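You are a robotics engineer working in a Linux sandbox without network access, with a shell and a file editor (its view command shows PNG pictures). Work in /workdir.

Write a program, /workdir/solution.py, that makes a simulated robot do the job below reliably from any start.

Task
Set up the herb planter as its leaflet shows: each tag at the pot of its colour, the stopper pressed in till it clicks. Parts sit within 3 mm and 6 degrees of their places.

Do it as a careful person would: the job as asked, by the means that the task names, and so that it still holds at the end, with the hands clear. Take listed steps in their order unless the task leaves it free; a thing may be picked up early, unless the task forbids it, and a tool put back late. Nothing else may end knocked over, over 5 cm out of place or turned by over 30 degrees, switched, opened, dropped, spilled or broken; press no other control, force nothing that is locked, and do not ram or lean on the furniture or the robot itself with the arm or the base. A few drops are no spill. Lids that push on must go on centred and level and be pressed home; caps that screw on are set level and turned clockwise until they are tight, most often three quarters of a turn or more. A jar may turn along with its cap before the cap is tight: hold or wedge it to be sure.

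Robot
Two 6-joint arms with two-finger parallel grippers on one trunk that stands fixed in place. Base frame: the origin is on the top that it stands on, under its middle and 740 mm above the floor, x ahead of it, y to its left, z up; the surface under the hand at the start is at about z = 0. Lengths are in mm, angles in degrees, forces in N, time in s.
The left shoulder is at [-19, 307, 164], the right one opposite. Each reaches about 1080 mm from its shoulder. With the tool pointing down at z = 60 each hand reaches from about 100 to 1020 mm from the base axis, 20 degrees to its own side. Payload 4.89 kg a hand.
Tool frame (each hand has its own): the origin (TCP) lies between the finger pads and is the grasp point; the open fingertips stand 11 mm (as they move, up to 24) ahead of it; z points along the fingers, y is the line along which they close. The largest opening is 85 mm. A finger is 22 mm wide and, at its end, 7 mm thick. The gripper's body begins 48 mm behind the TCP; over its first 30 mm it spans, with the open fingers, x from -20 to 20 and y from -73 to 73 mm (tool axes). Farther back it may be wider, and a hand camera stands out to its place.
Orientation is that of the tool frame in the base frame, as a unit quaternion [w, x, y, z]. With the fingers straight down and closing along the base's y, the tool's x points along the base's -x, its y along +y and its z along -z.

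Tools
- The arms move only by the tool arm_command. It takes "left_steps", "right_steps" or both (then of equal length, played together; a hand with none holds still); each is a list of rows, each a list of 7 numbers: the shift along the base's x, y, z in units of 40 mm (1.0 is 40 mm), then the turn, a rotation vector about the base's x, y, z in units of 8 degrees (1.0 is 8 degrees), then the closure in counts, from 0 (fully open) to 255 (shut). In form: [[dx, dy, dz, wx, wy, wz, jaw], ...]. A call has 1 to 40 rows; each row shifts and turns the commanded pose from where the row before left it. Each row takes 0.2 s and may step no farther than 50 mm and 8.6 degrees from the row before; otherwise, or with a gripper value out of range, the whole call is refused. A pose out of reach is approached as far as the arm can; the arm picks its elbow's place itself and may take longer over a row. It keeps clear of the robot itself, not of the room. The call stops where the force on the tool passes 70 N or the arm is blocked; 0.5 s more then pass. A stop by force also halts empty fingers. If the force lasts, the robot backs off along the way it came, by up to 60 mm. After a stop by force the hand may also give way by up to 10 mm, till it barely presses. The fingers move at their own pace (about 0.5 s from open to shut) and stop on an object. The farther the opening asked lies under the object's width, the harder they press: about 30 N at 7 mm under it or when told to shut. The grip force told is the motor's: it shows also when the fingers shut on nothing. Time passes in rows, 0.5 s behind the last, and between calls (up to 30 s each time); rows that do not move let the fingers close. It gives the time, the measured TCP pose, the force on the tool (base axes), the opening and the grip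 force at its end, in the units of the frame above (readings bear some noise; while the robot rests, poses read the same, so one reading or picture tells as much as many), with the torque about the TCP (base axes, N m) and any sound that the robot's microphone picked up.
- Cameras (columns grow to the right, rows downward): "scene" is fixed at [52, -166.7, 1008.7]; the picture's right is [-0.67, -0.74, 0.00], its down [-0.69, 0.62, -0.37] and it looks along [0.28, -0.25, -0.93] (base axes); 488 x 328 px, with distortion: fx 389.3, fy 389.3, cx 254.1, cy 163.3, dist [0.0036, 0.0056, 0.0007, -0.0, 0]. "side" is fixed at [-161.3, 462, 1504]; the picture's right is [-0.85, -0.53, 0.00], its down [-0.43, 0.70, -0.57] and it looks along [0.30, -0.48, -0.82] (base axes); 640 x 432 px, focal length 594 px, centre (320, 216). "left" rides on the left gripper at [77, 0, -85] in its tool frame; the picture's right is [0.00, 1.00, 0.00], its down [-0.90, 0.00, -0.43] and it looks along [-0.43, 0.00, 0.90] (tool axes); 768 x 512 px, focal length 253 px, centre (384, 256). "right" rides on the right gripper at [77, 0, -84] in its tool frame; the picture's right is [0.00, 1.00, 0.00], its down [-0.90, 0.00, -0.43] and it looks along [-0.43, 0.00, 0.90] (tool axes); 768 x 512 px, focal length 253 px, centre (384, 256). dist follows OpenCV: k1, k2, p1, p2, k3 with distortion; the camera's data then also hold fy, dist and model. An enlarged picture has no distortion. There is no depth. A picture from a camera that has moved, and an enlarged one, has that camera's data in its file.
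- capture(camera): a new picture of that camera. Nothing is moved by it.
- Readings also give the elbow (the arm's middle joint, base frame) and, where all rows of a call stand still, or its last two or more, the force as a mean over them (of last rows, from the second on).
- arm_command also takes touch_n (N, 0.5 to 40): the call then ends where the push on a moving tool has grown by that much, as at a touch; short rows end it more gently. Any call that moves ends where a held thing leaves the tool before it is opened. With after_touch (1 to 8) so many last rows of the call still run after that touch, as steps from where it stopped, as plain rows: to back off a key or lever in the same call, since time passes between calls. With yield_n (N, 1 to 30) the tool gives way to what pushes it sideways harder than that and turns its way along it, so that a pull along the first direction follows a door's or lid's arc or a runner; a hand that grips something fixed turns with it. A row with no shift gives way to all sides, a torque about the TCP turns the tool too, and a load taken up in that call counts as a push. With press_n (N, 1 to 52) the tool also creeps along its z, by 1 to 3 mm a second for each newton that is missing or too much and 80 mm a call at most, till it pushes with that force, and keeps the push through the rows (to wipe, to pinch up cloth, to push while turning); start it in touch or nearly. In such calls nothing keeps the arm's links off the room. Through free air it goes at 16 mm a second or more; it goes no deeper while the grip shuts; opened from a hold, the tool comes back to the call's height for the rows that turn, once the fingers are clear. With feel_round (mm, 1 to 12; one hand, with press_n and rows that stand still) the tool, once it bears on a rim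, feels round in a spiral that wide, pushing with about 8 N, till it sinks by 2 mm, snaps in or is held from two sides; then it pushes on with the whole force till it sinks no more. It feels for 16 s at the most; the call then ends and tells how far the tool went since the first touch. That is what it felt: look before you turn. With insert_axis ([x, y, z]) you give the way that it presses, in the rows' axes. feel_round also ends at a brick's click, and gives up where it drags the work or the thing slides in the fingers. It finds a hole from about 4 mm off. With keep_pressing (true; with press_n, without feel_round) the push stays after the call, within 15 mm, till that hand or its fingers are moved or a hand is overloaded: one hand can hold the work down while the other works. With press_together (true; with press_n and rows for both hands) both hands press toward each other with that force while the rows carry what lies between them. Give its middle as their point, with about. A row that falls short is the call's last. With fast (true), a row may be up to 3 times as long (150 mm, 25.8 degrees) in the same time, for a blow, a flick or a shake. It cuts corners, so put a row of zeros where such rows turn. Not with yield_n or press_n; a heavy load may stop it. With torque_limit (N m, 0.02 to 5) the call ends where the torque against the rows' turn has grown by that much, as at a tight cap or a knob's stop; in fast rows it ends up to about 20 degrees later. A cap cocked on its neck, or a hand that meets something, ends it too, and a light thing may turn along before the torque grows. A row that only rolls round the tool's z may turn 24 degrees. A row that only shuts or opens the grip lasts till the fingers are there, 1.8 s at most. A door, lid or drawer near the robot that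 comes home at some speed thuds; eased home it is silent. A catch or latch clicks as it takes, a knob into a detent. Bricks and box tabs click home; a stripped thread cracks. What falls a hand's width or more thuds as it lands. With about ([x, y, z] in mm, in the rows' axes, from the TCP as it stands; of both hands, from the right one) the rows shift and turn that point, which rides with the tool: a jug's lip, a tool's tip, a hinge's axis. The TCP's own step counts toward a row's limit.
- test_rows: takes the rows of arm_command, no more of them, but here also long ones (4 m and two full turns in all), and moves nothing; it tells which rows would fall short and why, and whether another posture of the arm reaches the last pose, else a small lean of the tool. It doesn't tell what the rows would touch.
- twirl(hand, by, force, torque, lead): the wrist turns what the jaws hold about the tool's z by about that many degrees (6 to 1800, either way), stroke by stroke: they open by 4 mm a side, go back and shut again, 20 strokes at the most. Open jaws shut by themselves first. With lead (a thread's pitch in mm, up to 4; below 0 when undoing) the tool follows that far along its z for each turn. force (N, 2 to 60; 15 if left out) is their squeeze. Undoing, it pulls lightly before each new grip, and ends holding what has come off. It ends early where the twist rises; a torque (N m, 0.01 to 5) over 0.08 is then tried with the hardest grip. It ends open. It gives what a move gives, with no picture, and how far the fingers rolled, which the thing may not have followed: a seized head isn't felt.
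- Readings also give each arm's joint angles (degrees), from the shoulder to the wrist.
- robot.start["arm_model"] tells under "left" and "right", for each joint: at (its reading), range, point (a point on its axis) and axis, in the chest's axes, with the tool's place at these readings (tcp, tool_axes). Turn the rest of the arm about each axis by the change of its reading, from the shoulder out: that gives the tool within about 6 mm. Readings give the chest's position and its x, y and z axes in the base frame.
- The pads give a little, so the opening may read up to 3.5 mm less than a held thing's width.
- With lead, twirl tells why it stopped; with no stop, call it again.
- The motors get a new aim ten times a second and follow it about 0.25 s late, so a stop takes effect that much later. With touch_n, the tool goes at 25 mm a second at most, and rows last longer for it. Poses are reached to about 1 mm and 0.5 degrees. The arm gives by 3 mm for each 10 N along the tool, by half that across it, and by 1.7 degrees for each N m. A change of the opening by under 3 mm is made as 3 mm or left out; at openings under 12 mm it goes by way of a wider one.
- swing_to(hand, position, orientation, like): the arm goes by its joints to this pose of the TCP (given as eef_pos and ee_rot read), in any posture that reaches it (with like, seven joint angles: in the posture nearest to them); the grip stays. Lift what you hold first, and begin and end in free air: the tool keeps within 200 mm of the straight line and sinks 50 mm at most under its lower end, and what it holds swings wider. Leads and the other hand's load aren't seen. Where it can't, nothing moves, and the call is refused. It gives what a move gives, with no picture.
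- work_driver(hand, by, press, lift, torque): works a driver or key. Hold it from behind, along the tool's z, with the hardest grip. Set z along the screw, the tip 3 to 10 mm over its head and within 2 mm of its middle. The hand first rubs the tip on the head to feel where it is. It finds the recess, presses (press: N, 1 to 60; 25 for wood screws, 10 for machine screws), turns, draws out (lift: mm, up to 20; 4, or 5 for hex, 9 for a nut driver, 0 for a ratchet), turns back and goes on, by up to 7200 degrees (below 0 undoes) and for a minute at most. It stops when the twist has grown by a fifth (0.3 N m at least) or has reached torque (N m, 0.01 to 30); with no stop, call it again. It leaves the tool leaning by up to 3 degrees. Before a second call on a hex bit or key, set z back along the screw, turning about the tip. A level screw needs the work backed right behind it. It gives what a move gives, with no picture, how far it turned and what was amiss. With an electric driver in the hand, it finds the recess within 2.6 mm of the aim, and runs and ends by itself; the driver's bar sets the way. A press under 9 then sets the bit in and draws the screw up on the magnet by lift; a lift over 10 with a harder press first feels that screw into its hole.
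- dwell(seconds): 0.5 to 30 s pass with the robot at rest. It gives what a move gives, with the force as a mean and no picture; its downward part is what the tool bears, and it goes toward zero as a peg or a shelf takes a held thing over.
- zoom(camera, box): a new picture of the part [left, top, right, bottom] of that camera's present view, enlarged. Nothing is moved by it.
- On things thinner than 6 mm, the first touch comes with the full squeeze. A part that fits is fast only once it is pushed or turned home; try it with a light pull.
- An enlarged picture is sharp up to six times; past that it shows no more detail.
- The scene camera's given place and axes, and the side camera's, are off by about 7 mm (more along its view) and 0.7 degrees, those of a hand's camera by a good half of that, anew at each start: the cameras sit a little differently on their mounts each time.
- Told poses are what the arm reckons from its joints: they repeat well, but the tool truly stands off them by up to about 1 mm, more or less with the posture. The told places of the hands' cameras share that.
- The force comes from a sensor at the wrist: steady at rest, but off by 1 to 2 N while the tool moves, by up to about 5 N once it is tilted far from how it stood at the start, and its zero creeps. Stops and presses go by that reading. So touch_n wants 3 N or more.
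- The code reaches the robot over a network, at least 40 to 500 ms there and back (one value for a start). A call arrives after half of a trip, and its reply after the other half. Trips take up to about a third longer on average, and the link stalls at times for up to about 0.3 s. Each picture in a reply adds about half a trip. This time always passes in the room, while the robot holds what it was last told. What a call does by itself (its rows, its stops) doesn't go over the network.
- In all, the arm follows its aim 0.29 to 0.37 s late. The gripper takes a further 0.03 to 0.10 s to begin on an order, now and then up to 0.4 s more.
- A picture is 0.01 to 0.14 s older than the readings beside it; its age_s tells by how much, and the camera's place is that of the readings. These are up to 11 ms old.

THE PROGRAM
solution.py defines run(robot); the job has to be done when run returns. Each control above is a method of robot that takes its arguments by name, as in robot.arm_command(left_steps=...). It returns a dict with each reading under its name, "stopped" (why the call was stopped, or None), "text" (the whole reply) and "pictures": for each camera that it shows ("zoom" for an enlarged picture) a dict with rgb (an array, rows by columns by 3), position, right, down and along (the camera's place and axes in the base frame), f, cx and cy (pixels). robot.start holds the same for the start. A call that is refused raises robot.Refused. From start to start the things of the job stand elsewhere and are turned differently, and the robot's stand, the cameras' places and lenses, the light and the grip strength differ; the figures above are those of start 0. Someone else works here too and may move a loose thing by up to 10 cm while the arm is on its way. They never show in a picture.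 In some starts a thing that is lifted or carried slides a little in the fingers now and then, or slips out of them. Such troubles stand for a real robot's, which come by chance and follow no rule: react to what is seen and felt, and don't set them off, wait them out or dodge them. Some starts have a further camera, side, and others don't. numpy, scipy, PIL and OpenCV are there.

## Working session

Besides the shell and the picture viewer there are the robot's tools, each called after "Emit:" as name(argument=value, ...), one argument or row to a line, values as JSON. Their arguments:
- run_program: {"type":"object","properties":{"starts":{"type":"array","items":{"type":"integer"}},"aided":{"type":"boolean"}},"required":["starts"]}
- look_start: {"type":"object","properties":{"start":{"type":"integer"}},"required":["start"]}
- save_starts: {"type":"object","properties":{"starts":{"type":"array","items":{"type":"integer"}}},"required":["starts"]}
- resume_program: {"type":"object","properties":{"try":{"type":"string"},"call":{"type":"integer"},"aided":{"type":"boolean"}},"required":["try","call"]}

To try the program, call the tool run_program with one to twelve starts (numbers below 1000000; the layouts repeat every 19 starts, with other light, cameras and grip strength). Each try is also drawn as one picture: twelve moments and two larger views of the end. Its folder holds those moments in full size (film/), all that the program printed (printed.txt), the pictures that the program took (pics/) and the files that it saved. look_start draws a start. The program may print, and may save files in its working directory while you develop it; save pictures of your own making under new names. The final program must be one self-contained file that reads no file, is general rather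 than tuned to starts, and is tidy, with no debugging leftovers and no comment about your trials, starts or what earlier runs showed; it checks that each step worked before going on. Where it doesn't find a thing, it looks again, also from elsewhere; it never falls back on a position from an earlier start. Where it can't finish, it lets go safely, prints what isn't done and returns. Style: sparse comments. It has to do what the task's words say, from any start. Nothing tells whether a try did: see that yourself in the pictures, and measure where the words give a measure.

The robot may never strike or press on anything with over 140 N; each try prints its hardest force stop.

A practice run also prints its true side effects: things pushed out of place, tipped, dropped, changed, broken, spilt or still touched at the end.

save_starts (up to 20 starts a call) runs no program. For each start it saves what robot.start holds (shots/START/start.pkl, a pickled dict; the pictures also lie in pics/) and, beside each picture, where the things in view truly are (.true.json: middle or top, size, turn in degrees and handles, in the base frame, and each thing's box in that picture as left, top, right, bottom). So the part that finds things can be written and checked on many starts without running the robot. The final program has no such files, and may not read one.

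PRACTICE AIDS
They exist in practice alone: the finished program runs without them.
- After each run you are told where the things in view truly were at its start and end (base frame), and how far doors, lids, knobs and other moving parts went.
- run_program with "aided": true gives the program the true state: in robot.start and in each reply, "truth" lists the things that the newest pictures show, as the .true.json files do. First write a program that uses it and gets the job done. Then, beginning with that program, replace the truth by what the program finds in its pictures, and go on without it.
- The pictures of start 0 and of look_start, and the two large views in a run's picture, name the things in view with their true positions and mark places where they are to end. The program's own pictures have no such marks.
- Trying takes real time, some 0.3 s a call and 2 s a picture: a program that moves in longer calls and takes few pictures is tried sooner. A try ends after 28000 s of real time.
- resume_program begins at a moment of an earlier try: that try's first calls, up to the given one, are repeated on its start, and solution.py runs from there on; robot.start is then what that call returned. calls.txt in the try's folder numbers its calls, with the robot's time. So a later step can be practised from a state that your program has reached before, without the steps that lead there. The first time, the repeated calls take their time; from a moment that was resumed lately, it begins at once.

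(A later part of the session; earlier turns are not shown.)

```bash
cd /workdir && cat dev/src/c_arm* dev/src/d_view*
```

```text
# ---------------------------------------------------------------- arms

DOWN = frame(np.diag([-1.0, 1.0, -1.0]))
CAMERA = shift(77, 0, -83.5) @ turn(Y, -25.5) @ turn(Z, 90)
JOINT_PACE = np.array([1.0, 1.0, 0.8, 0.4, 0.4, 0.3])
MAST = np.array([(0, 0, 10, 55), (0, 0, 55, 45), (55, 0, 110, 32), (10, 0, 110, 36), (-40, 0, 110, 36),
                 (-85, 0, 110, 36), (-114, -46, 850, 110), (0, -130, 960, 110)]
                + [(-160 * t, 6, 110 + 654 * t, 36) for t in np.linspace(0, 1, 18)])


def fingertip(opening):
    """How far the fingertips stand ahead of the TCP."""
    return np.sqrt(57.5 ** 2 - (opening / 2 - 5.5) ** 2) - 33


def hand_balls(opening):
    """Balls (x, y, z, radius, room wanted around it) that cover the hand, in the tool frame."""
    y, z = opening / 2, fingertip(opening)
    balls = [(x, y + 3.5, z - back, 3.7, 3) for x in (-7.4, 0, 7.4) for back in (3.7, 10, 18, 26, 34)]
    balls += [(x, y + 7, z - back, 5.5, 4) for x in (-2.5, 2.5) for back in (11.5, 20, 29)]
    balls += [(0, y + 10, z - 43, 11, 8), (0, y + 22, z - 50, 11, 8), (0, 46, -78, 14, 8)]
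    knuckle, elbow = np.array([y + 23, z - 52]), np.array([55 + opening / 9, -64 - opening / 4])
    balls += [(x, *(knuckle + t * (elbow - knuckle)), 9, 8) for x in (-6, 6) for t in (0.15, 0.55, 1)]
    inner, pivot = np.array([y + 7.7, z - 45]), np.array([13, -77])
    balls += [(x, *(inner + t * (pivot - inner)), 7, 5) for x in (-13, 13) for t in (0, 0.25, 0.5, 0.75)]
    balls += [(x, 8, -57, 9.5, 5) for x in (-13, 13)]
    balls += [(x, -v, *rest) for x, v, *rest in balls]
    balls += [(0, v, -66, 19, 5) for v in (-14, 14)] + [(0, 0, -92, 38, 10), (-37, 0, -102, 24, 10)]
    balls += [(0, 0, back, 43, 14) for back in (-125, -165, -212, -262)]
    return np.array(balls + [(85, 0, -97, 26, 10), (55, 0, -112, 12, 10)])


class Mount:
    """How a hand's camera truly sits, relative to its told place."""

    def __init__(self):
        self.pose = np.eye(4)


class Arm:
    """One arm: its readings and its kinematics."""

    def __init__(self, name, start):
        self.name, self.side = name, -1 if name == "left" else 1
        model = start["arm_model"][name]
        self.base = np.add(model["point"][0], start["chest position"])
        self.limits = np.delete(model["range"], 2, 0).T + [[4.0], [-4.0]]
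        self.limits[0, 2], self.limits[:, 4] = 20, (20, 160)
        self.mount, self.gain, self.calibrated = Mount(), None, False
        self.held, self.hold, self.grip = None, None, None
        self.read(start)
        self.opening = min(self.width, 85.0)

    def read(self, reply):
        w, x, y, z = reply[self.name + "_ee_rot"]
        self.tool = frame(Rotation.from_quat([x, y, z, w]).as_matrix(), reply[self.name + "_eef_pos"])
        self.joints = np.delete(reply[self.name + "_joint angles"], 2)
        self.width = reply[self.name + "_grip_width"]
        self.force = np.array(reply[self.name + "_contact_force"])

    def has_hold(self):
        return self.held is not None and self.grip.width - 3.8 < self.width < self.grip.width + 3

    def forward(self, joints):
        """Tool poses, and balls (x, y, z, radius) along the links, for rows of joint angles."""
        pan, lift, bend, pitch, yaw, roll = np.radians(np.atleast_2d(joints)).T[..., None]
        out = np.cos(pan) * X + self.side * np.sin(pan) * Y
        across = self.side * np.cross(Z, out)
        upper, fore, riser = (np.sin(a) * out + np.cos(a) * Z for a in (lift, lift + bend, lift + bend - pitch))
        neck = self.side * np.cross(across, riser)
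        shoulder = self.base + 138 * across
        elbow = shoulder + 425 * upper
        wrist = elbow - 131 * across + 392 * fore
        along = np.cos(yaw) * across - np.sin(yaw) * riser
        thumb = -np.cos(roll) * neck - self.side * np.sin(roll) * np.cross(along, neck)
        tools = np.tile(np.eye(4), (len(out), 1, 1))
        tools[:, :3] = np.stack([thumb, np.cross(along, thumb), along,
                                 wrist + 127 * across + 100 * neck + 242 * along], 2)
        links = [(self.base + 0 * out, Z, (-150, -100), 73), (self.base + 0 * out, Z, (-40, 15), 62),
                 (self.base, across, (60, 110, 155), 61), (shoulder, upper, (70, 140, 210, 280, 350), 52),
                 (elbow, across, (10, -50, -110), 57), (wrist, -fore, range(330, 0, -55), 41),
                 (wrist, across, (-20, 30, 80, 125), 42), (wrist + 127 * across, neck, (50, 105), 42)]
        balls = [np.hstack([start + step * way, np.full((len(out), 1), radius)])
                 for start, way, steps, radius in links for step in steps]
        return tools, np.stack(balls, 1)

    def inverse(self, tools):
        """Joint angles for tool poses, with elbow and wrist as at the start; nan where out of reach."""
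        tools = np.reshape(tools, (-1, 4, 4))
        thumb, along = tools[:, :3, 0], tools[:, :3, 2]
        wrist = tools[:, :3, 3] - 242 * along - self.base
        with np.errstate(invalid="ignore", divide="ignore"):
            pan = self.side * np.arctan2(wrist[:, 1], wrist[:, 0]) - np.arcsin(134 / norm(wrist[:, :2]))
            out = np.cos(pan)[:, None] * X + self.side * np.sin(pan)[:, None] * Y
            across = self.side * np.cross(Z, out)
            yaw = np.arccos((across * along).sum(1))
            riser = (np.cos(yaw)[:, None] * across - along) / np.sin(yaw)[:, None]
            neck = self.side * np.cross(across, riser)
            far, high = ((wrist - 100 * neck) * out).sum(1), (wrist - 100 * neck)[:, 2]
            bend = np.arccos((far ** 2 + high ** 2 - 425 ** 2 - 392 ** 2) / (2 * 425 * 392))
            lift = np.arctan2(far, high) - np.arctan2(392 * np.sin(bend), 425 + 392 * np.cos(bend))
            pitch = lift + bend - np.arctan2((riser * out).sum(1), riser[:, 2])
            roll = np.arctan2(-self.side * (thumb * np.cross(along, neck)).sum(1), -(thumb * neck).sum(1))
            joints = np.degrees(np.stack([pan, lift, bend, pitch, yaw, roll], 1))
            return np.where(self.slack(joints)[:, None] > 0, joints, np.nan)

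    def slack(self, joints):
        """How far rows of joint angles stay from their limits."""
        return np.minimum(joints - self.limits[0], self.limits[1] - joints).min(1)

    def balls(self, joints=None, opening=None):
        """All of the arm as balls (x, y, z, radius)."""
        tools, links = self.forward(self.joints if joints is None else joints)
        hand = hand_balls(min(self.width, 85) if opening is None else opening)
        return np.vstack([links[0], np.c_[carry(self.tool if joints is None else tools[0], hand[:, :3]), hand[:, 3]]])


# ---------------------------------------------------------------- seeing

# ranges of red over green, blue over green (both as logarithms) and brightness, once the table has its usual tint
COLOURS = {
    "wood": ((0.09, 0.21), (-0.5, -0.17), (20, 999)),
    "white": ((-0.06, 0.07), (-0.15, 0.1), (85, 999)),
    "grey": ((-0.06, 0.09), (-0.23, 0.1), (18, 175)),
    "black": ((-0.08, 0.11), (-0.2, 0.1), (-99, 24)),
    "green": ((-9, -0.045), (-0.42, -0.02), (10, 999)),
    "blue": ((-9, -0.04), (0.0, 9), (0, 999)),
    "yellow": ((0.07, 0.25), (-9, -0.5), (0, 999)),
    "orange": ((0.23, 0.48), (-0.7, -0.22), (0, 999)),
    "red": ((0.38, 9), (-0.4, 0.1), (-99, 999)),
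}


def likeness(pixels, colour):
    """How well pixels fit a named colour, from 0 to 1."""
    if colour == "paper":
        return 1 - likeness(pixels, "wood")
    logs = np.log(np.maximum(pixels, 0) + 80)
    measures = logs[..., 0] - logs[..., 1], logs[..., 2] - logs[..., 1], pixels[..., 1]
    result = 1
    for value, (low, high), blur in zip(measures, COLOURS[colour], (0.04, 0.07, 12)):
        result = result * np.clip(np.minimum(value - low, high - value) / blur + 0.5, 0, 1)
    return result


def behind_balls(eye, points, balls):
    """Which points are hidden from the eye by balls (x, y, z, radius)."""
    offsets, rays = balls[:, :3] - eye, unit(points - eye)
    outside = (offsets ** 2).sum(1) - balls[:, 3] ** 2
    along = rays @ offsets.T
    inside = along ** 2 - outside
    depth = along - np.sqrt(np.maximum(inside, 0))
    return ((inside > 0) & (outside > 0) & (along > 0) & (depth < norm(points - eye)[:, None])).any(1)


def told_pose(picture):
    axes = np.array([picture[key] for key in ("right", "down", "along")]).T
    return frame(Rotation.from_matrix(axes).as_matrix(), picture["position"])


class View:
    """A picture from a hand's camera, with the robot's own bulk (balls) as it stood."""

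    def __init__(self, picture, arm, balls):
        self.arm, self.balls, self.told = arm, balls, told_pose(picture)
        self.focal, self.centre = picture["f"], np.array([picture["cx"], picture["cy"]]) - 0.5
        self.image = np.asarray(picture["rgb"], np.float32)
        self.size = np.array(self.image.shape[1::-1])
        if arm.gain is None:
            arm.gain = self.balance()
        self.image = self.image * arm.gain
        self.masks = {}
        self.grid = np.stack(np.meshgrid(*(np.arange(1.5, n, 4) for n in self.size)), -1)
        self.table = self.on_level(self.grid.reshape(-1, 2), 0)
        self.robot = np.concatenate([behind_balls(self.eye, p, balls) for p in np.array_split(self.table, 12)])

    @property
    def camera(self):
        return self.told @ self.arm.mount.pose

    @property
    def eye(self):
        return self.camera[:3, 3]

    def balance(self):
        """Gains that give the table its usual tint and brightness."""
        pixels = self.project(np.array(list(product(range(100, 500, 8), range(-500, 400, 8), [0]))))
        seen = self.sample(self.image, pixels[self.within(pixels)][None])[0]
        seen = seen[(seen[:, 1] > 50) & (seen.max(1) < 250) & (seen[:, 2] < 0.8 * seen[:, :2].mean(1))]
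        seen = seen[seen[:, 1] >= np.median(seen[:, 1])]
        return np.float32([1.24, 1, 0.6] / np.median(seen / seen[:, 1:2], 0) * 145 / np.median(seen[:, 1]))

    def mask(self, colour):
        if colour not in self.masks:
            self.masks[colour] = likeness(cv2.GaussianBlur(self.image, (0, 0), 0.6), colour)
        return self.masks[colour]

    def project(self, points):
        local = carry(inv(self.camera), points)
        return self.centre + self.focal * local[..., :2] / np.maximum(local[..., 2:], 1)

    def within(self, pixels, margin=2):
        return ((pixels > margin) & (pixels < self.size - 1 - margin)).all(-1)

    def on_level(self, pixels, height):
        """Where the rays through pixels come down to a height."""
        rays = np.c_[(pixels - self.centre) / self.focal, np.ones(len(pixels))] @ self.camera[:3, :3].T
        return self.eye + unit(rays) * ((self.eye[2] - height) / np.maximum(-unit(rays)[:, 2:], 0.05))

    @staticmethod
    def sample(image, pixels):
        return cv2.remap(image, np.float32(pixels), None, cv2.INTER_CUBIC, borderMode=cv2.BORDER_REPLICATE)

    def hidden(self, points, things):
        hidden = ~self.within(self.project(points)) | behind_balls(self.eye, points, self.balls)
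        for thing in things:
            hidden |= thing.entry(self.eye, points) < 1 - 1.0 / norm(points - self.eye)
        return hidden

    def depths(self, things, colour):
        """For each pixel the distance to the nearest of things; 0 where the robot or a thing of like colour shows."""
        shares = [np.where(self.robot, 0, np.inf)]
        for thing in things:
            share = thing.entry(self.eye, self.table)
            alike = thing.colour in (colour, None, "paper") or {thing.colour, colour} == {"white", "grey"}
            shares.append(np.where(share > 1, np.inf, 0 if alike else share))
        depths = np.minimum(np.min(shares, 0) * norm(self.table - self.eye), 9999).reshape(self.grid.shape[:2])
        depths[cv2.dilate(np.uint8(depths == 0), np.ones((3, 3), np.uint8)) > 0] = 0
        return cv2.resize(np.float32(depths), tuple(self.size.tolist()), interpolation=cv2.INTER_NEAREST)

    def overlap(self, thing, pose, depths):
        """How well a thing at a pose covers the patch of its colour, and how much of it is in sight."""
        solids = [(carry(inv(self.camera) @ pose, s.points), s.colour) for s in thing.solids]
        if min(points[:, 2].min() for points, _ in solids) < 10:
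            return 0.0, 0.0
        solids.sort(key=lambda solid: -norm(solid[0].mean(0)))
        outlines = [cv2.convexHull(np.float32(self.centre + self.focal * p[:, :2] / p[:, 2:]))[:, 0] for p, _ in solids]
        corners = np.vstack(outlines)
        area = max(cv2.contourArea(cv2.convexHull(corners)), 1)
        rim, step = int(min(4 + 0.3 * area ** 0.5, 30)), 1 + int(area ** 0.5 / 60)
        low, high = np.clip([corners.min(0) - rim, corners.max(0) + rim + 1], 0, self.size).astype(int)
        if (high - low).min() < 2:
            return 0.0, 0.0
        box = np.s_[low[1]:high[1]:step, low[0]:high[0]:step]
        labels = np.zeros(depths[box].shape, np.uint8)
        for i, outline in enumerate(outlines):
            cv2.fillConvexPoly(labels, np.int32((outline - low) * 16 / step), i + 1, shift=4)
        around = cv2.dilate(labels, np.ones((2 * rim // step + 1,) * 2, np.uint8)) > 0
        for hole in thing.holes if thing.name == "deck" else ():
            cv2.fillConvexPoly(labels, np.int32((self.project(carry(pose, hole)) - low) * 16 / step), 0, shift=4)
        shared = seen = 0
        for i, (points, colour) in enumerate(solids):
            clear = depths[box] > norm(points.mean(0))
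            if colour:
                shown = clear & (labels == i + 1)
                shared, seen = shared + self.mask(colour)[box][shown].sum(), seen + shown.sum()
        stray = self.mask(thing.colour)[box][around & clear & (labels == 0)].sum()
        whole = max(cv2.contourArea(outline) for outline, (_, colour) in zip(outlines, solids) if colour) / step ** 2
        return shared / (seen + stray + 1), min(2 * seen / (whole + 1), 1) * seen / (seen + 60)

    def edges(self, thing, others, reach):
        """The thing's edges that are in sight: points, normals in the picture, and offsets and weights as found."""
        eye = carry(inv(thing.pose), self.eye)
        p, q, one, two = np.moveaxis(thing.edges, 1, 0)
        front, back = ((eye - p) * one).sum(1) > 0, ((eye - p) * two).sum(1) > 0
        outline = front != back
        keep = outline | (front & back & thing.sharp)
        outward = unit(np.cross(q - p, p - eye))
        outward *= np.where((outward * (one + two)).sum(1, keepdims=True) < 0, -1, 1)
        points, outward, outline, colours = carry(thing.pose, (p + q)[keep] / 2), outward[keep] @ thing.pose[:3, :3].T, outline[keep], thing.edge_colours[keep]
        lengths = norm(self.project(carry(thing.pose, q[keep])) - self.project(carry(thing.pose, p[keep])))
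        if not len(points):
            return np.zeros((0, 3)), np.zeros((0, 2)), np.zeros(0), np.zeros(0)
        spread = outward * norm(points - self.eye)[:, None] / self.focal
        keep = ~self.hidden(points + 2.5 * spread, others) & ~self.hidden(points - 2.5 * spread, others)
        keep &= ~behind_balls(self.eye, self.eye + 1.3 * (points + 1.5 * spread - self.eye), self.balls)
        keep &= thing.entry(self.eye, points + 1.5 * spread * outline[:, None]) > np.where(outline, 9, 0.995)
        points, outward, outline, colours, lengths = (a[keep] for a in (points, outward, outline, colours, lengths))
        if not len(points):
            return np.zeros((0, 3)), np.zeros((0, 2)), np.zeros(0), np.zeros(0)
        normals = unit((outward @ self.camera[:3, :3])[:, :2])
        steps = np.arange(-reach - 2.5, reach + 2.6, 0.5)
        pixels = self.project(points)[:, None] + steps[:, None] * normals[:, None]
        sideways = (normals[:, ::-1] * (1, -1) * np.clip(lengths / 3, 0.5, 2)[:, None])[:, None]
        profile = np.mean([self.sample(self.image, pixels + k * sideways) for k in (-1, 0, 1)], 0)
        change = norm(profile[:, 6:-4] - profile[:, 4:-6])
        strength = change / (change + 6 + 0.05 * profile[:, 5:-5].mean(2))
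        for colour in set(colours[outline]):
            rows = outline & (colours == colour)
            fit = likeness(profile[rows], colour)
            strength[rows] *= np.clip(0.45 + 0.55 * (fit[:, 1:-9] - fit[:, 9:-1]), 0.1, 1)
        peaks = (change[:, 1:-1] >= change[:, :-2]) & (change[:, 1:-1] > change[:, 2:])
        merit = peaks * strength[:, 1:-1] * np.exp(-0.7 * (steps[6:-6] / reach) ** 2)
        rows, best = np.arange(len(points)), merit.argmax(1) + 1
        a, b, c = (change[rows, best + k] for k in (-1, 0, 1))
        offsets = steps[best + 5] + 0.25 * np.clip((c - a) / np.maximum(2 * b - a - c, 1e-3), -1, 1)
        weights = strength[rows, best] * (merit.max(1) > 0) * np.clip(lengths / 4, 0.1, 1)
        return points, normals, offsets, np.stack([weights, np.clip(lengths / 4, 0.1, 1)], 1)


def fit(views, free, things, reaches=(8, 5, 3, 2, 2)):
    """Shifts and turns things and camera mounts till edges meet the pictures'; gives each thing's share that does.

    free holds, for each of them, how far it may be off along and about three axes, and those axes.
    """
    bodies = list(free)
    moved = np.zeros(6 * len(bodies))
    stiffness = np.concatenate([1 / np.square(free[body][0]) for body in bodies])
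    for reach in reaches:
        slopes, misses, weights, owners = [np.zeros((0, len(moved)))], [[]], [np.zeros((0, 2))], [[]]
        for view, thing in product(views, [body for body in bodies if isinstance(body, Thing)]):
            points, normals, offsets, weight = view.edges(thing, [t for t in things if t is not thing], reach)
            if not len(points):
                continue
            local = carry(inv(view.camera), points)
            pull = np.c_[normals, -(normals * local[:, :2]).sum(1) / local[:, 2]] * view.focal / local[:, 2:]
            slope = np.zeros((len(points), len(bodies), 6))
            axes, world = free[thing][1], pull @ view.camera[:3, :3].T
            slope[:, bodies.index(thing)] = np.c_[world @ axes, np.radians(np.cross(points - thing.centre, world)) @ axes]
            if view.arm.mount in free:
                slope[:, bodies.index(view.arm.mount)] = -np.c_[pull, np.radians(np.cross(local, pull))]
            slopes.append(slope.reshape(len(points), -1))
            misses.append(offsets)
            weights.append(weight)
            owners.append([bodies.index(thing)] * len(points))
        slopes, misses, weights, owners = (np.concatenate(a) for a in (slopes, misses, weights, owners))
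        step = np.zeros(len(moved))
        for scale in np.geomspace(reach / 2, reach / 6, 5):
            trust = weights[:, 0] / (1 + ((misses - slopes @ step) / scale) ** 2) / (0.3 + reach / 5) ** 2
            step = np.linalg.solve(slopes.T * trust @ slopes + np.diag(stiffness),
                                   slopes.T @ (trust * misses) - stiffness * moved)
        moved += step
        for body, (move, spin) in zip(bodies, step.reshape(-1, 2, 3)):
            if isinstance(body, Thing):
                axes, centre = free[body][1], body.centre
                body.pose = shift(*centre + axes @ move) @ turn(axes @ spin) @ shift(*-centre) @ body.pose
            else:
                body.pose = body.pose @ shift(*move) @ turn(spin)
    met = (np.abs(misses - slopes @ step) < 0.8) * np.minimum(weights[:, 0] / 0.3, weights[:, 1])
    return {body: met[owners == i].sum() / (weights[owners == i, 1].sum() + 3) for i, body in enumerate(bodies)}


def best_fit(views, thing, others, trials):
    """The best share and pose out of trials: each a doubt, a pose to begin at, a freedom and reaches."""
    before, results = thing.pose, []
    for doubt, pose, freedom, reaches in trials:
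        thing.pose = pose
        results.append((fit(views, {thing: freedom}, others, reaches)[thing] - doubt, thing.pose))
        if results[0][0] > 0.75:
            break
    thing.pose = before
    return max(results, key=FIRST)
```

```bash
cd /workdir && cat dev/src/d_z_find* dev/src/e_mover*
```

```text
# ---------------------------------------------------------------- finding

MOUNT_PLAY = ((3, 3, 5, 0.3, 0.3, 0.3), None)


def is_upright_round(thing, pose):
    return thing.solids[0].is_round and abs(pose[2, 2]) > 0.9


def resting(thing, height=0.1):
    """The freedom, for fit, of a thing that rests on something level."""
    return (20, 20, height, 0.05, 0.05, 0.01 if is_upright_round(thing, thing.pose) else 20), np.eye(3)


def staying(thing):
    """The freedom, for fit, of a resting thing that has been measured before."""
    return (0.25, 0.25, 0.2, 0.05, 0.05, 0.01 if is_upright_round(thing, thing.pose) else 0.4), np.eye(3)


def over(thing, point, margin=0.0):
    return all(np.abs(carry(inv(thing.pose), point)[:2]) < thing.high[:2] + margin)


def rests(thing, supports):
    """The ways in which a thing may stand or lie: a pose over the origin, and what bears it (None for the table)."""
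    holder, tank, deck = supports
    if thing is deck:
        return [(DECK_ON_TANK, deck)] if deck.fitted else [(np.eye(4), None), (shift(z=TANK_TOP - 4), tank)]
    if not isinstance(thing, Part):
        return [(np.eye(4), None)]
    points = np.vstack([s.points for s in thing.solids if s.colour])
    leans = [turn(X, lean) for lean in (0, *thing.leans)]
    ways = [shift(z=-carry(lean, points)[:, 2].min()) @ lean for lean in leans]
    levels = [(0, None)] + [(t.pose[2, 3] + t.high[2], t) for t in (holder, deck) if t.pose is not None]
    found = [(shift(z=level) @ way, support) for way in ways for level, support in levels]
    return found + [(shift(z=max(HOLDER_TOP - thing.sink, 5)), holder)] * bool(thing.high[0] < 25)


def is_borne(thing, pose, support, supports):
    """Whether a pose lies over what is to bear it."""
    spot = carry(pose, thing.middle)
    if support is None:
        return not any(t.pose is not None and t is not thing and over(t, spot, -8) for t in supports)
    return support.pose is None or support is thing or over(support, spot, 5)


def guesses(thing, view, depths, supports):
    """For each patch of the thing's colour and each way to rest, poses that put the thing behind the patch."""
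    marked = np.uint8((view.mask(thing.colour) > 0.5) & (depths > 0))
    marked = cv2.morphologyEx(marked, cv2.MORPH_CLOSE, np.ones((3, 3), np.uint8))
    _, _, stats, middles = cv2.connectedComponentsWithStats(marked)
    anchors = [s.points.mean(0) for s in thing.solids if s.colour == thing.colour]
    face = np.prod(np.sort(thing.solids[0].high - thing.solids[0].low)[1:])
    for (area, pixel), (rest, support) in product(zip(stats[1:, 4], middles[1:]), rests(thing, supports)):
        poses = []
        for anchor in carry(rest, anchors):
            spot = view.on_level(pixel[None], anchor[2])[0]
            distance = norm(spot - view.eye)
            if distance < 900 and 0.05 < area * (distance / view.focal) ** 2 / face < 5:
                spins = [0] if is_upright_round(thing, rest) else range(0, 360, 20)
                poses += [shift(*spot) @ turn(Z, spin) @ shift(*-anchor) @ rest for spin in spins]
        if poses and is_borne(thing, poses[0], support, supports):
            yield poses


def agreement(thing, pose, sights):
    """How well a pose agrees with the colours in views, given with their depths."""
    shares = np.array([view.overlap(thing, pose, depths) for view, depths in sights])
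    return shares[:, 0] @ shares[:, 1] / (shares[:, 1].sum() + 0.25) * (1 if pose[2, 2] > 0.9 else 0.8)


def settle(thing, pose, sights):
    """Slides and turns a pose while that makes it agree better."""
    best, stride = agreement(thing, pose, sights), thing.radius / 6
    while stride > thing.radius / 50 + 0.5:
        centre, angle = carry(pose, thing.middle), np.degrees(stride / thing.radius) * 1.5
        moves = [shift(*stride * way) for way in (X, -X, Y, -Y)]
        if not is_upright_round(thing, pose):
            moves += [shift(*centre) @ turn(Z, a) @ shift(*-centre) for a in (angle, -angle)]
        scores = [agreement(thing, move @ pose, sights) for move in moves]
        if max(scores) > best + 1e-3:
            best, pose = max(scores), moves[np.argmax(scores)] @ pose
        else:
            stride /= 2
    return pose


def polish(thing, pose, sights, others):
    """Fits a pose to the edges; gives how well colours and edges then agree, and the pose."""
    before, thing.pose = thing.pose, pose
    reaches = (10, 6, 3, 2) if thing.radius > 100 else (5, 3, 2)
    edges = fit([view for view, _ in sights], {thing: resting(thing)}, others, reaches)[thing]
    pose, thing.pose = thing.pose, before
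    return edges if thing.colour == "wood" else agreement(thing, pose, sights) * (0.2 + 0.8 * edges), pose


def is_near(spot, centre, radius):
    return spot[0] > 20 and norm((spot - centre)[:2]) < radius


def locate(thing, sights, others, supports, centre, radius):
    """Searches for a thing within a radius; gives how well the best pose agrees, and that pose."""
    seeds = []
    for sight in sights:
        for poses in guesses(thing, *sight, supports):
            spot = carry(poses[0], thing.middle)
            if is_near(spot, centre, radius):
                score, pose = max(((agreement(thing, pose, [sight]), pose) for pose in poses), key=FIRST)
                if score > 0.08:
                    seeds.append((agreement(thing, pose, sights), pose))
    tried = []
    for _, pose in sorted(seeds, key=FIRST, reverse=True):
        if all(norm(carry(pose - p, thing.middle)) > thing.radius / 2 or np.abs(pose - p)[2, 2:].max() > 0.5 for p in tried):
            tried.append(pose)
    flips = [np.eye(4), turn(Z, 180)] if thing is supports[2] else [np.eye(4)]
    poses = [settle(thing, pose, sights) for pose in tried[:6]]
    poses = [pose for pose in poses if is_near(carry(pose, thing.middle), centre, radius)]
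    return max([(0.0, None)] + [polish(thing, pose @ flip, sights, others) for pose in poses for flip in flips], key=FIRST)


def room_around(views):
    """The walls behind and to the right, from where the table's wood ends, with what may stand out from them."""
    spots = []
    for view in views:
        wood = view.sample(view.mask("wood"), view.grid) > 0.8
        wood = cv2.erode(np.uint8(wood & ~view.robot.reshape(wood.shape)), np.ones((2, 2), np.uint8))
        _, labels, stats, _ = cv2.connectedComponentsWithStats(wood, connectivity=4)
        spots.append(view.table[((labels > 0) & (stats[labels, 4] > 150)).ravel()])
    spots = np.vstack(spots)
    spots = spots[(spots[:, 0] > 100) & (spots[:, 1] < 400)]
    back, side = np.sort(spots[:, 0])[-8], np.sort(spots[:, 1])[8] - 4
    return [Thing("side wall", [block(3000, 400, 0, 2000)], pose=shift(0, side - 200)),
            Thing("back wall", [block(400, 3000, 0, 2000)], pose=shift(back + 200)),
            Thing("sill", [block(2000, 134, 245, 287)], pose=shift(back - 1433, side))]


# ---------------------------------------------------------------- moving

def line(start, end, step=40.0, degrees=8.0):
    """Poses from just after start to end, in even steps."""
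    move, spin = end[:3, 3] - start[:3, 3], twist(start, end)
    count = int(max(norm(move) / step, norm(spin) / degrees)) + 1
    return [frame(turn(spin, t)[:3, :3] @ start[:3, :3], start[:3, 3] + t * move)
            for t in np.arange(1, count + 1) / count]


def ball_gaps(centres, balls):
    """Distance from each of centres (n, k, 3) to the nearest of balls (m, 4) or (n, m, 4)."""
    others = np.swapaxes(balls[..., :3], -1, -2)
    squares = (centres ** 2).sum(-1)[..., None] + (others ** 2).sum(-2)[..., None, :] - 2 * centres @ others
    return (np.sqrt(np.maximum(squares, 0)) - balls[..., None, :, 3]).min(-1)


class Mover:
    """Moves the arms, clear of each other and of the things that it has been told of."""

    def __init__(self, robot):
        self.robot = robot
        self.arms = [Arm(name, robot.start) for name in ("right", "left")]
        self.things, self.clicks = [], 0
        self.random = np.random.default_rng(0)

    def other(self, arm):
        return self.arms[arm is self.arms[0]]

    def standing(self):
        """The things whose place is known and that no hand holds."""
        return [t for t in self.things if t.pose is not None and all(t is not a.held for a in self.arms)]

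    def rows(self, arm, poses):
        jaw = float(np.clip((85.1 - arm.opening) * 3, 0, 255))
        return [[*((b[:3, 3] - a[:3, 3]) / 40).tolist(), *(twist(a, b) / 8).tolist(), jaw]
                for a, b in zip([arm.tool] + list(poses), poses)]

    def command(self, arm, poses, **options):
        """Runs through tool poses; gives the last reply."""
        rows = self.rows(arm, poses)
        for first in range(0, len(rows), 40):
            try:
                reply = self.robot.arm_command(**{arm.name + "_steps": rows[first:first + 40]}, **options)
            except self.robot.Refused as refusal:
                raise Trouble(f"a move was refused: {refusal}") from refusal
            for each in self.arms:
                each.read(reply)
            self.clicks += "snap" in reply["text"] or "click" in reply["text"]
            if "left the tool" in (reply["stopped"] or ""):
                raise Trouble("what the hand held has slipped out")
            if reply["stopped"]:
                break
        return reply

    def follow(self, arm, poses):
        """Runs through free air, and checks that the hand got there."""
        reply = self.command(arm, list(poses) + [poses[-1]])
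        if reply["stopped"] or norm(arm.tool[:3, 3] - poses[-1][:3, 3]) > 6 or norm(twist(arm.tool, poses[-1])) > 3:
            raise Trouble(f"the {arm.name} hand fell short: {reply['stopped']}")

    def set_jaws(self, arm, opening):
        arm.opening = opening
        self.command(arm, [arm.tool] * 3)

    def load(self, arm, opening, hold=None, part=None):
        """Balls (x, y, z, radius, room wanted) of the hand and of what it holds, in the tool frame."""
        balls = hand_balls(np.clip(opening, 0, 85))
        if part is None:
            return balls
        held = part.balls()
        return np.vstack([balls, np.c_[carry(hold, held[:, :3]), held[:, 3], np.full(len(held), 7.0)]])

    def room(self, arm, joints, load, skip=(), other_joints=None, floor=0.0):
        """Room around the arm as a share of the room wanted: a row for each posture, a column for each obstacle."""
        joints = np.atleast_2d(joints)
        things = [t for t in self.standing() if t not in skip]
        room = np.full((len(joints), len(things) + 3), -9.0)
        good = ~np.isnan(joints[:, 0])
        if not good.any():
            return room
        tools, links = arm.forward(joints[good])
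        hand = load[:, :3] @ np.swapaxes(tools[:, :3, :3], 1, 2) + tools[:, None, :3, 3]
        centres = np.concatenate([links[:, 4:, :3], hand], 1)
        radii = np.r_[links[0, 4:, 3], load[:, 3]]
        wanted = np.r_[np.full(links.shape[1] - 4, 16.0), load[:, 4]]
        gaps = [t.distance(centres.reshape(-1, 3), 110).reshape(centres.shape[:2]) for t in things]
        fixed = np.vstack([MAST, self.other(arm).balls(other_joints)])
        gaps.append(ball_gaps(centres, fixed[fixed[:, 3] > 8]) - 6)
        own = np.full(centres.shape[:2], np.inf)
        outer = len(load) + 6
        own[:, -outer:] = ball_gaps(centres[:, -outer:], links[:, :11]) - 4
        front = np.r_[np.zeros(links.shape[1] - 4, bool), load[:, 2] > -170]
        own[:, front] = np.minimum(own[:, front], ball_gaps(centres[:, front], links[:, 11:21]) - 4)
        low = centres[..., 2].copy()
        low[:, -len(load):] -= floor
        room[good] = np.stack([((g - radii) / wanted).min(1) for g in gaps + [own, low]], 1)
        return room

    def lowest(self, tool, load):
        return (carry(tool, load[:, :3])[:, 2] - load[:, 3]).min()

    def cruise(self, start, end):
        """A height that clears the low things along the way between two points."""
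        way = np.linspace(start, end, 20)[:, :2]
        tops = [carry(t.pose, list(product(*zip(t.low, t.high))))[:, 2].max() for t in self.standing()
                if norm(way - t.centre[:2]).min() < t.radius + 90]
        return max([top for top in tops if top < 200] + [75]) + 22

    def rise(self, arm, tool, load, height):
        """The pose straight above, at a height or as near to it as there is room."""
        heights = np.arange(0, max(height - self.lowest(tool, load), 0) + 10, 10)
        poses = np.array([shift(z=h) @ tool for h in heights])
        room = self.room(arm, arm.inverse(poses), load).min(1)
        blocked = np.flatnonzero(room < min(room[0], 1.5) - 0.2)
        poses, room = poses[:blocked[0] if len(blocked) else None], room[:blocked[0] if len(blocked) else None]
        return poses[np.flatnonzero(room >= min(room.max(), 1.5))[-1]]

    def sweep(self, arm, start, end, step=40.0, degrees=8.0):
        """Postures along the straight way between two postures, in steps of the tool no longer than given."""
        tools = arm.forward(np.linspace(start, end, 25))[0]
        turns = np.einsum("nij,nij->n", tools[1:, :3, :3], tools[:-1, :3, :3])
        pace = max(norm(np.diff(tools[:, :3, 3], axis=0)).max() / step,
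                   np.degrees(np.arccos(min((turns.min() - 1) / 2, 1))) / degrees,
                   np.abs(end - start).max() / 24 / 10)
        return np.linspace(start, end, int(24 * pace) + 2)[1:]

    def route(self, arm, start, end, load):
        """Postures at which to change course, on a short free way from start to end."""
        ends = np.array([start, end])
        floor = max(min(135, *(self.lowest(t, load) for t in arm.forward(ends)[0])) - 45, 0)
        at_ends = self.room(arm, ends, load, floor=floor)
        for margin, count in ((2.0, 0), (2.0, 150), (1.2, 400), (0.8, 700)):
            need = np.minimum(at_ends.min(0) - 0.1, margin)
            spread = self.random.uniform(0.1, 1, (count, 1)) * (30, 30, 35, 40, 25, 45)
            nodes = start + self.random.random((count, 1)) * (end - start) + self.random.normal(size=(count, 6)) * spread
            nodes = nodes[np.isfinite(arm.inverse(arm.forward(nodes)[0])[:, 0])] if count else nodes
            nodes = nodes[arm.slack(nodes) > 0]
            if len(nodes):
                nodes = nodes[(self.room(arm, nodes, load, floor=floor) >= margin).all(1)
                              & (tilt(arm.forward(nodes)[0] @ DOWN) < max(50, *tilt(arm.forward(ends)[0] @ DOWN)))]
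            nodes = np.vstack([ends, nodes])
            lengths = norm((nodes[:, None] - nodes) * JOINT_PACE) + 8
            free = set()
            for _ in range(150):
                previous = dijkstra(lengths, indices=1, return_predecessors=True)[1]
                if previous[0] < 0:
                    break
                path = [0]
                while path[-1] != 1:
                    path.append(previous[path[-1]])
                for a, b in zip(path, path[1:]):
                    if (a, b) not in free:
                        postures = self.sweep(arm, nodes[a], nodes[b], 12, 5)
                        if (self.room(arm, postures, load, floor=floor) < need).any():
                            lengths[a, b] = lengths[b, a] = np.inf
                            break
                        free.add((a, b))
                else:
                    return nodes[path]
        raise Trouble(f"there is no free way for the {arm.name} arm")

    def travel(self, arm, goal):
        """Takes the hand to a pose: straight if that is near and free, else up, across and down."""
        width = max(arm.width, arm.opening)
        load = self.load(arm, width, arm.hold, arm.held)
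        if np.isnan(arm.inverse(goal)[0, 0]):
            raise Trouble(f"the {arm.name} arm does not reach there")
        if norm(goal[:3, 3] - arm.tool[:3, 3]) < 60 and norm(twist(arm.tool, goal)) < 20:
            joints = arm.inverse(np.array([arm.tool] + line(arm.tool, goal, 8, 3)))
            room = self.room(arm, joints, load)
            if np.abs(np.diff(joints, axis=0)).max() < 20 and (room >= np.minimum(room[[0, -1]].min(0) - 0.1, 1.5)).all():
                return self.follow(arm, line(arm.tool, goal, 20))
        height = self.cruise(arm.tool[:3, 3], goal[:3, 3])
        first, last = self.rise(arm, arm.tool, load, height), self.rise(arm, goal, load, height)
        start = arm.inverse(first)[0]
        stops = self.route(arm, arm.joints if np.isnan(start[0]) else start, arm.inverse(last)[0], load)
        poses = line(arm.tool, first, 30) + [first]
        for a, b in zip(stops, stops[1:]):
            poses += list(arm.forward(self.sweep(arm, a, b))[0])
            poses.append(poses[-1])
        self.follow(arm, poses + line(last, goal, 30))

    def parks(self, arm):
        """Postures, high over the table, in which an arm can wait."""
        pans = (10, 45, -30) if arm.side > 0 else (-25, 10)
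        return [np.array([pan, -20, 70, 50, 90, 0.0]) for pan in pans]

    def park(self, arm, joints=None):
        joints = self.parks(arm)[0] if joints is None else joints
        if np.abs(arm.joints - joints).max() > 3:
            self.travel(arm, arm.forward(joints)[0][0])

    def vantage(self, arm, target, distance, unlike=(), other_joints=None, skip=()):
        """The cost and tool pose of the best free view of a point, from a direction unlike those given."""
        aim = shift(*carry(CAMERA, distance * np.array([0, -0.2, 0.98])))
        tools = np.array([shift(*target) @ turn(Z, spin) @ turn(Y, -lean) @ turn(X, roll) @ DOWN @ inv(aim)
                          for spin, lean, roll in product(range(0, 360, 20), (-15, 0, 15, 35), (0, -25, 25))])
        joints, load = arm.inverse(tools), self.load(arm, max(arm.width, arm.opening), arm.hold, arm.held)
        room = self.room(arm, joints, load, other_joints=other_joints, floor=60).min(1)
        eyes = (tools @ CAMERA)[:, :3, 3]
        cost = norm((joints - arm.joints) * JOINT_PACE) / 100 + tilt(tools @ DOWN) / 40 + 4 * np.maximum(2.5 - room, 0)
        for direction in unlike:
            cost += 5 * np.maximum(1 - norm(unit(eyes - target) - direction) / 0.6, 0)
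        spots = target + 25 * np.array([0 * Z, X, -X, Y, -Y])
        others = np.vstack([MAST, self.other(arm).balls(other_joints)])
        best = (np.inf, None)
        for i in [i for i in np.argsort(cost) if room[i] > 1]:
            if cost[i] > best[0]:
                break
            hidden = behind_balls(eyes[i], spots, np.vstack([arm.forward(joints[i])[1][0], others]))
            for thing in self.standing():
                if thing not in skip:
                    hidden |= thing.entry(eyes[i], spots) < 0.97
            total = cost[i] + 8 * hidden[0] + 6 * hidden.mean()
            if total < best[0]:
                best = (total, tools[i])
        return best
```

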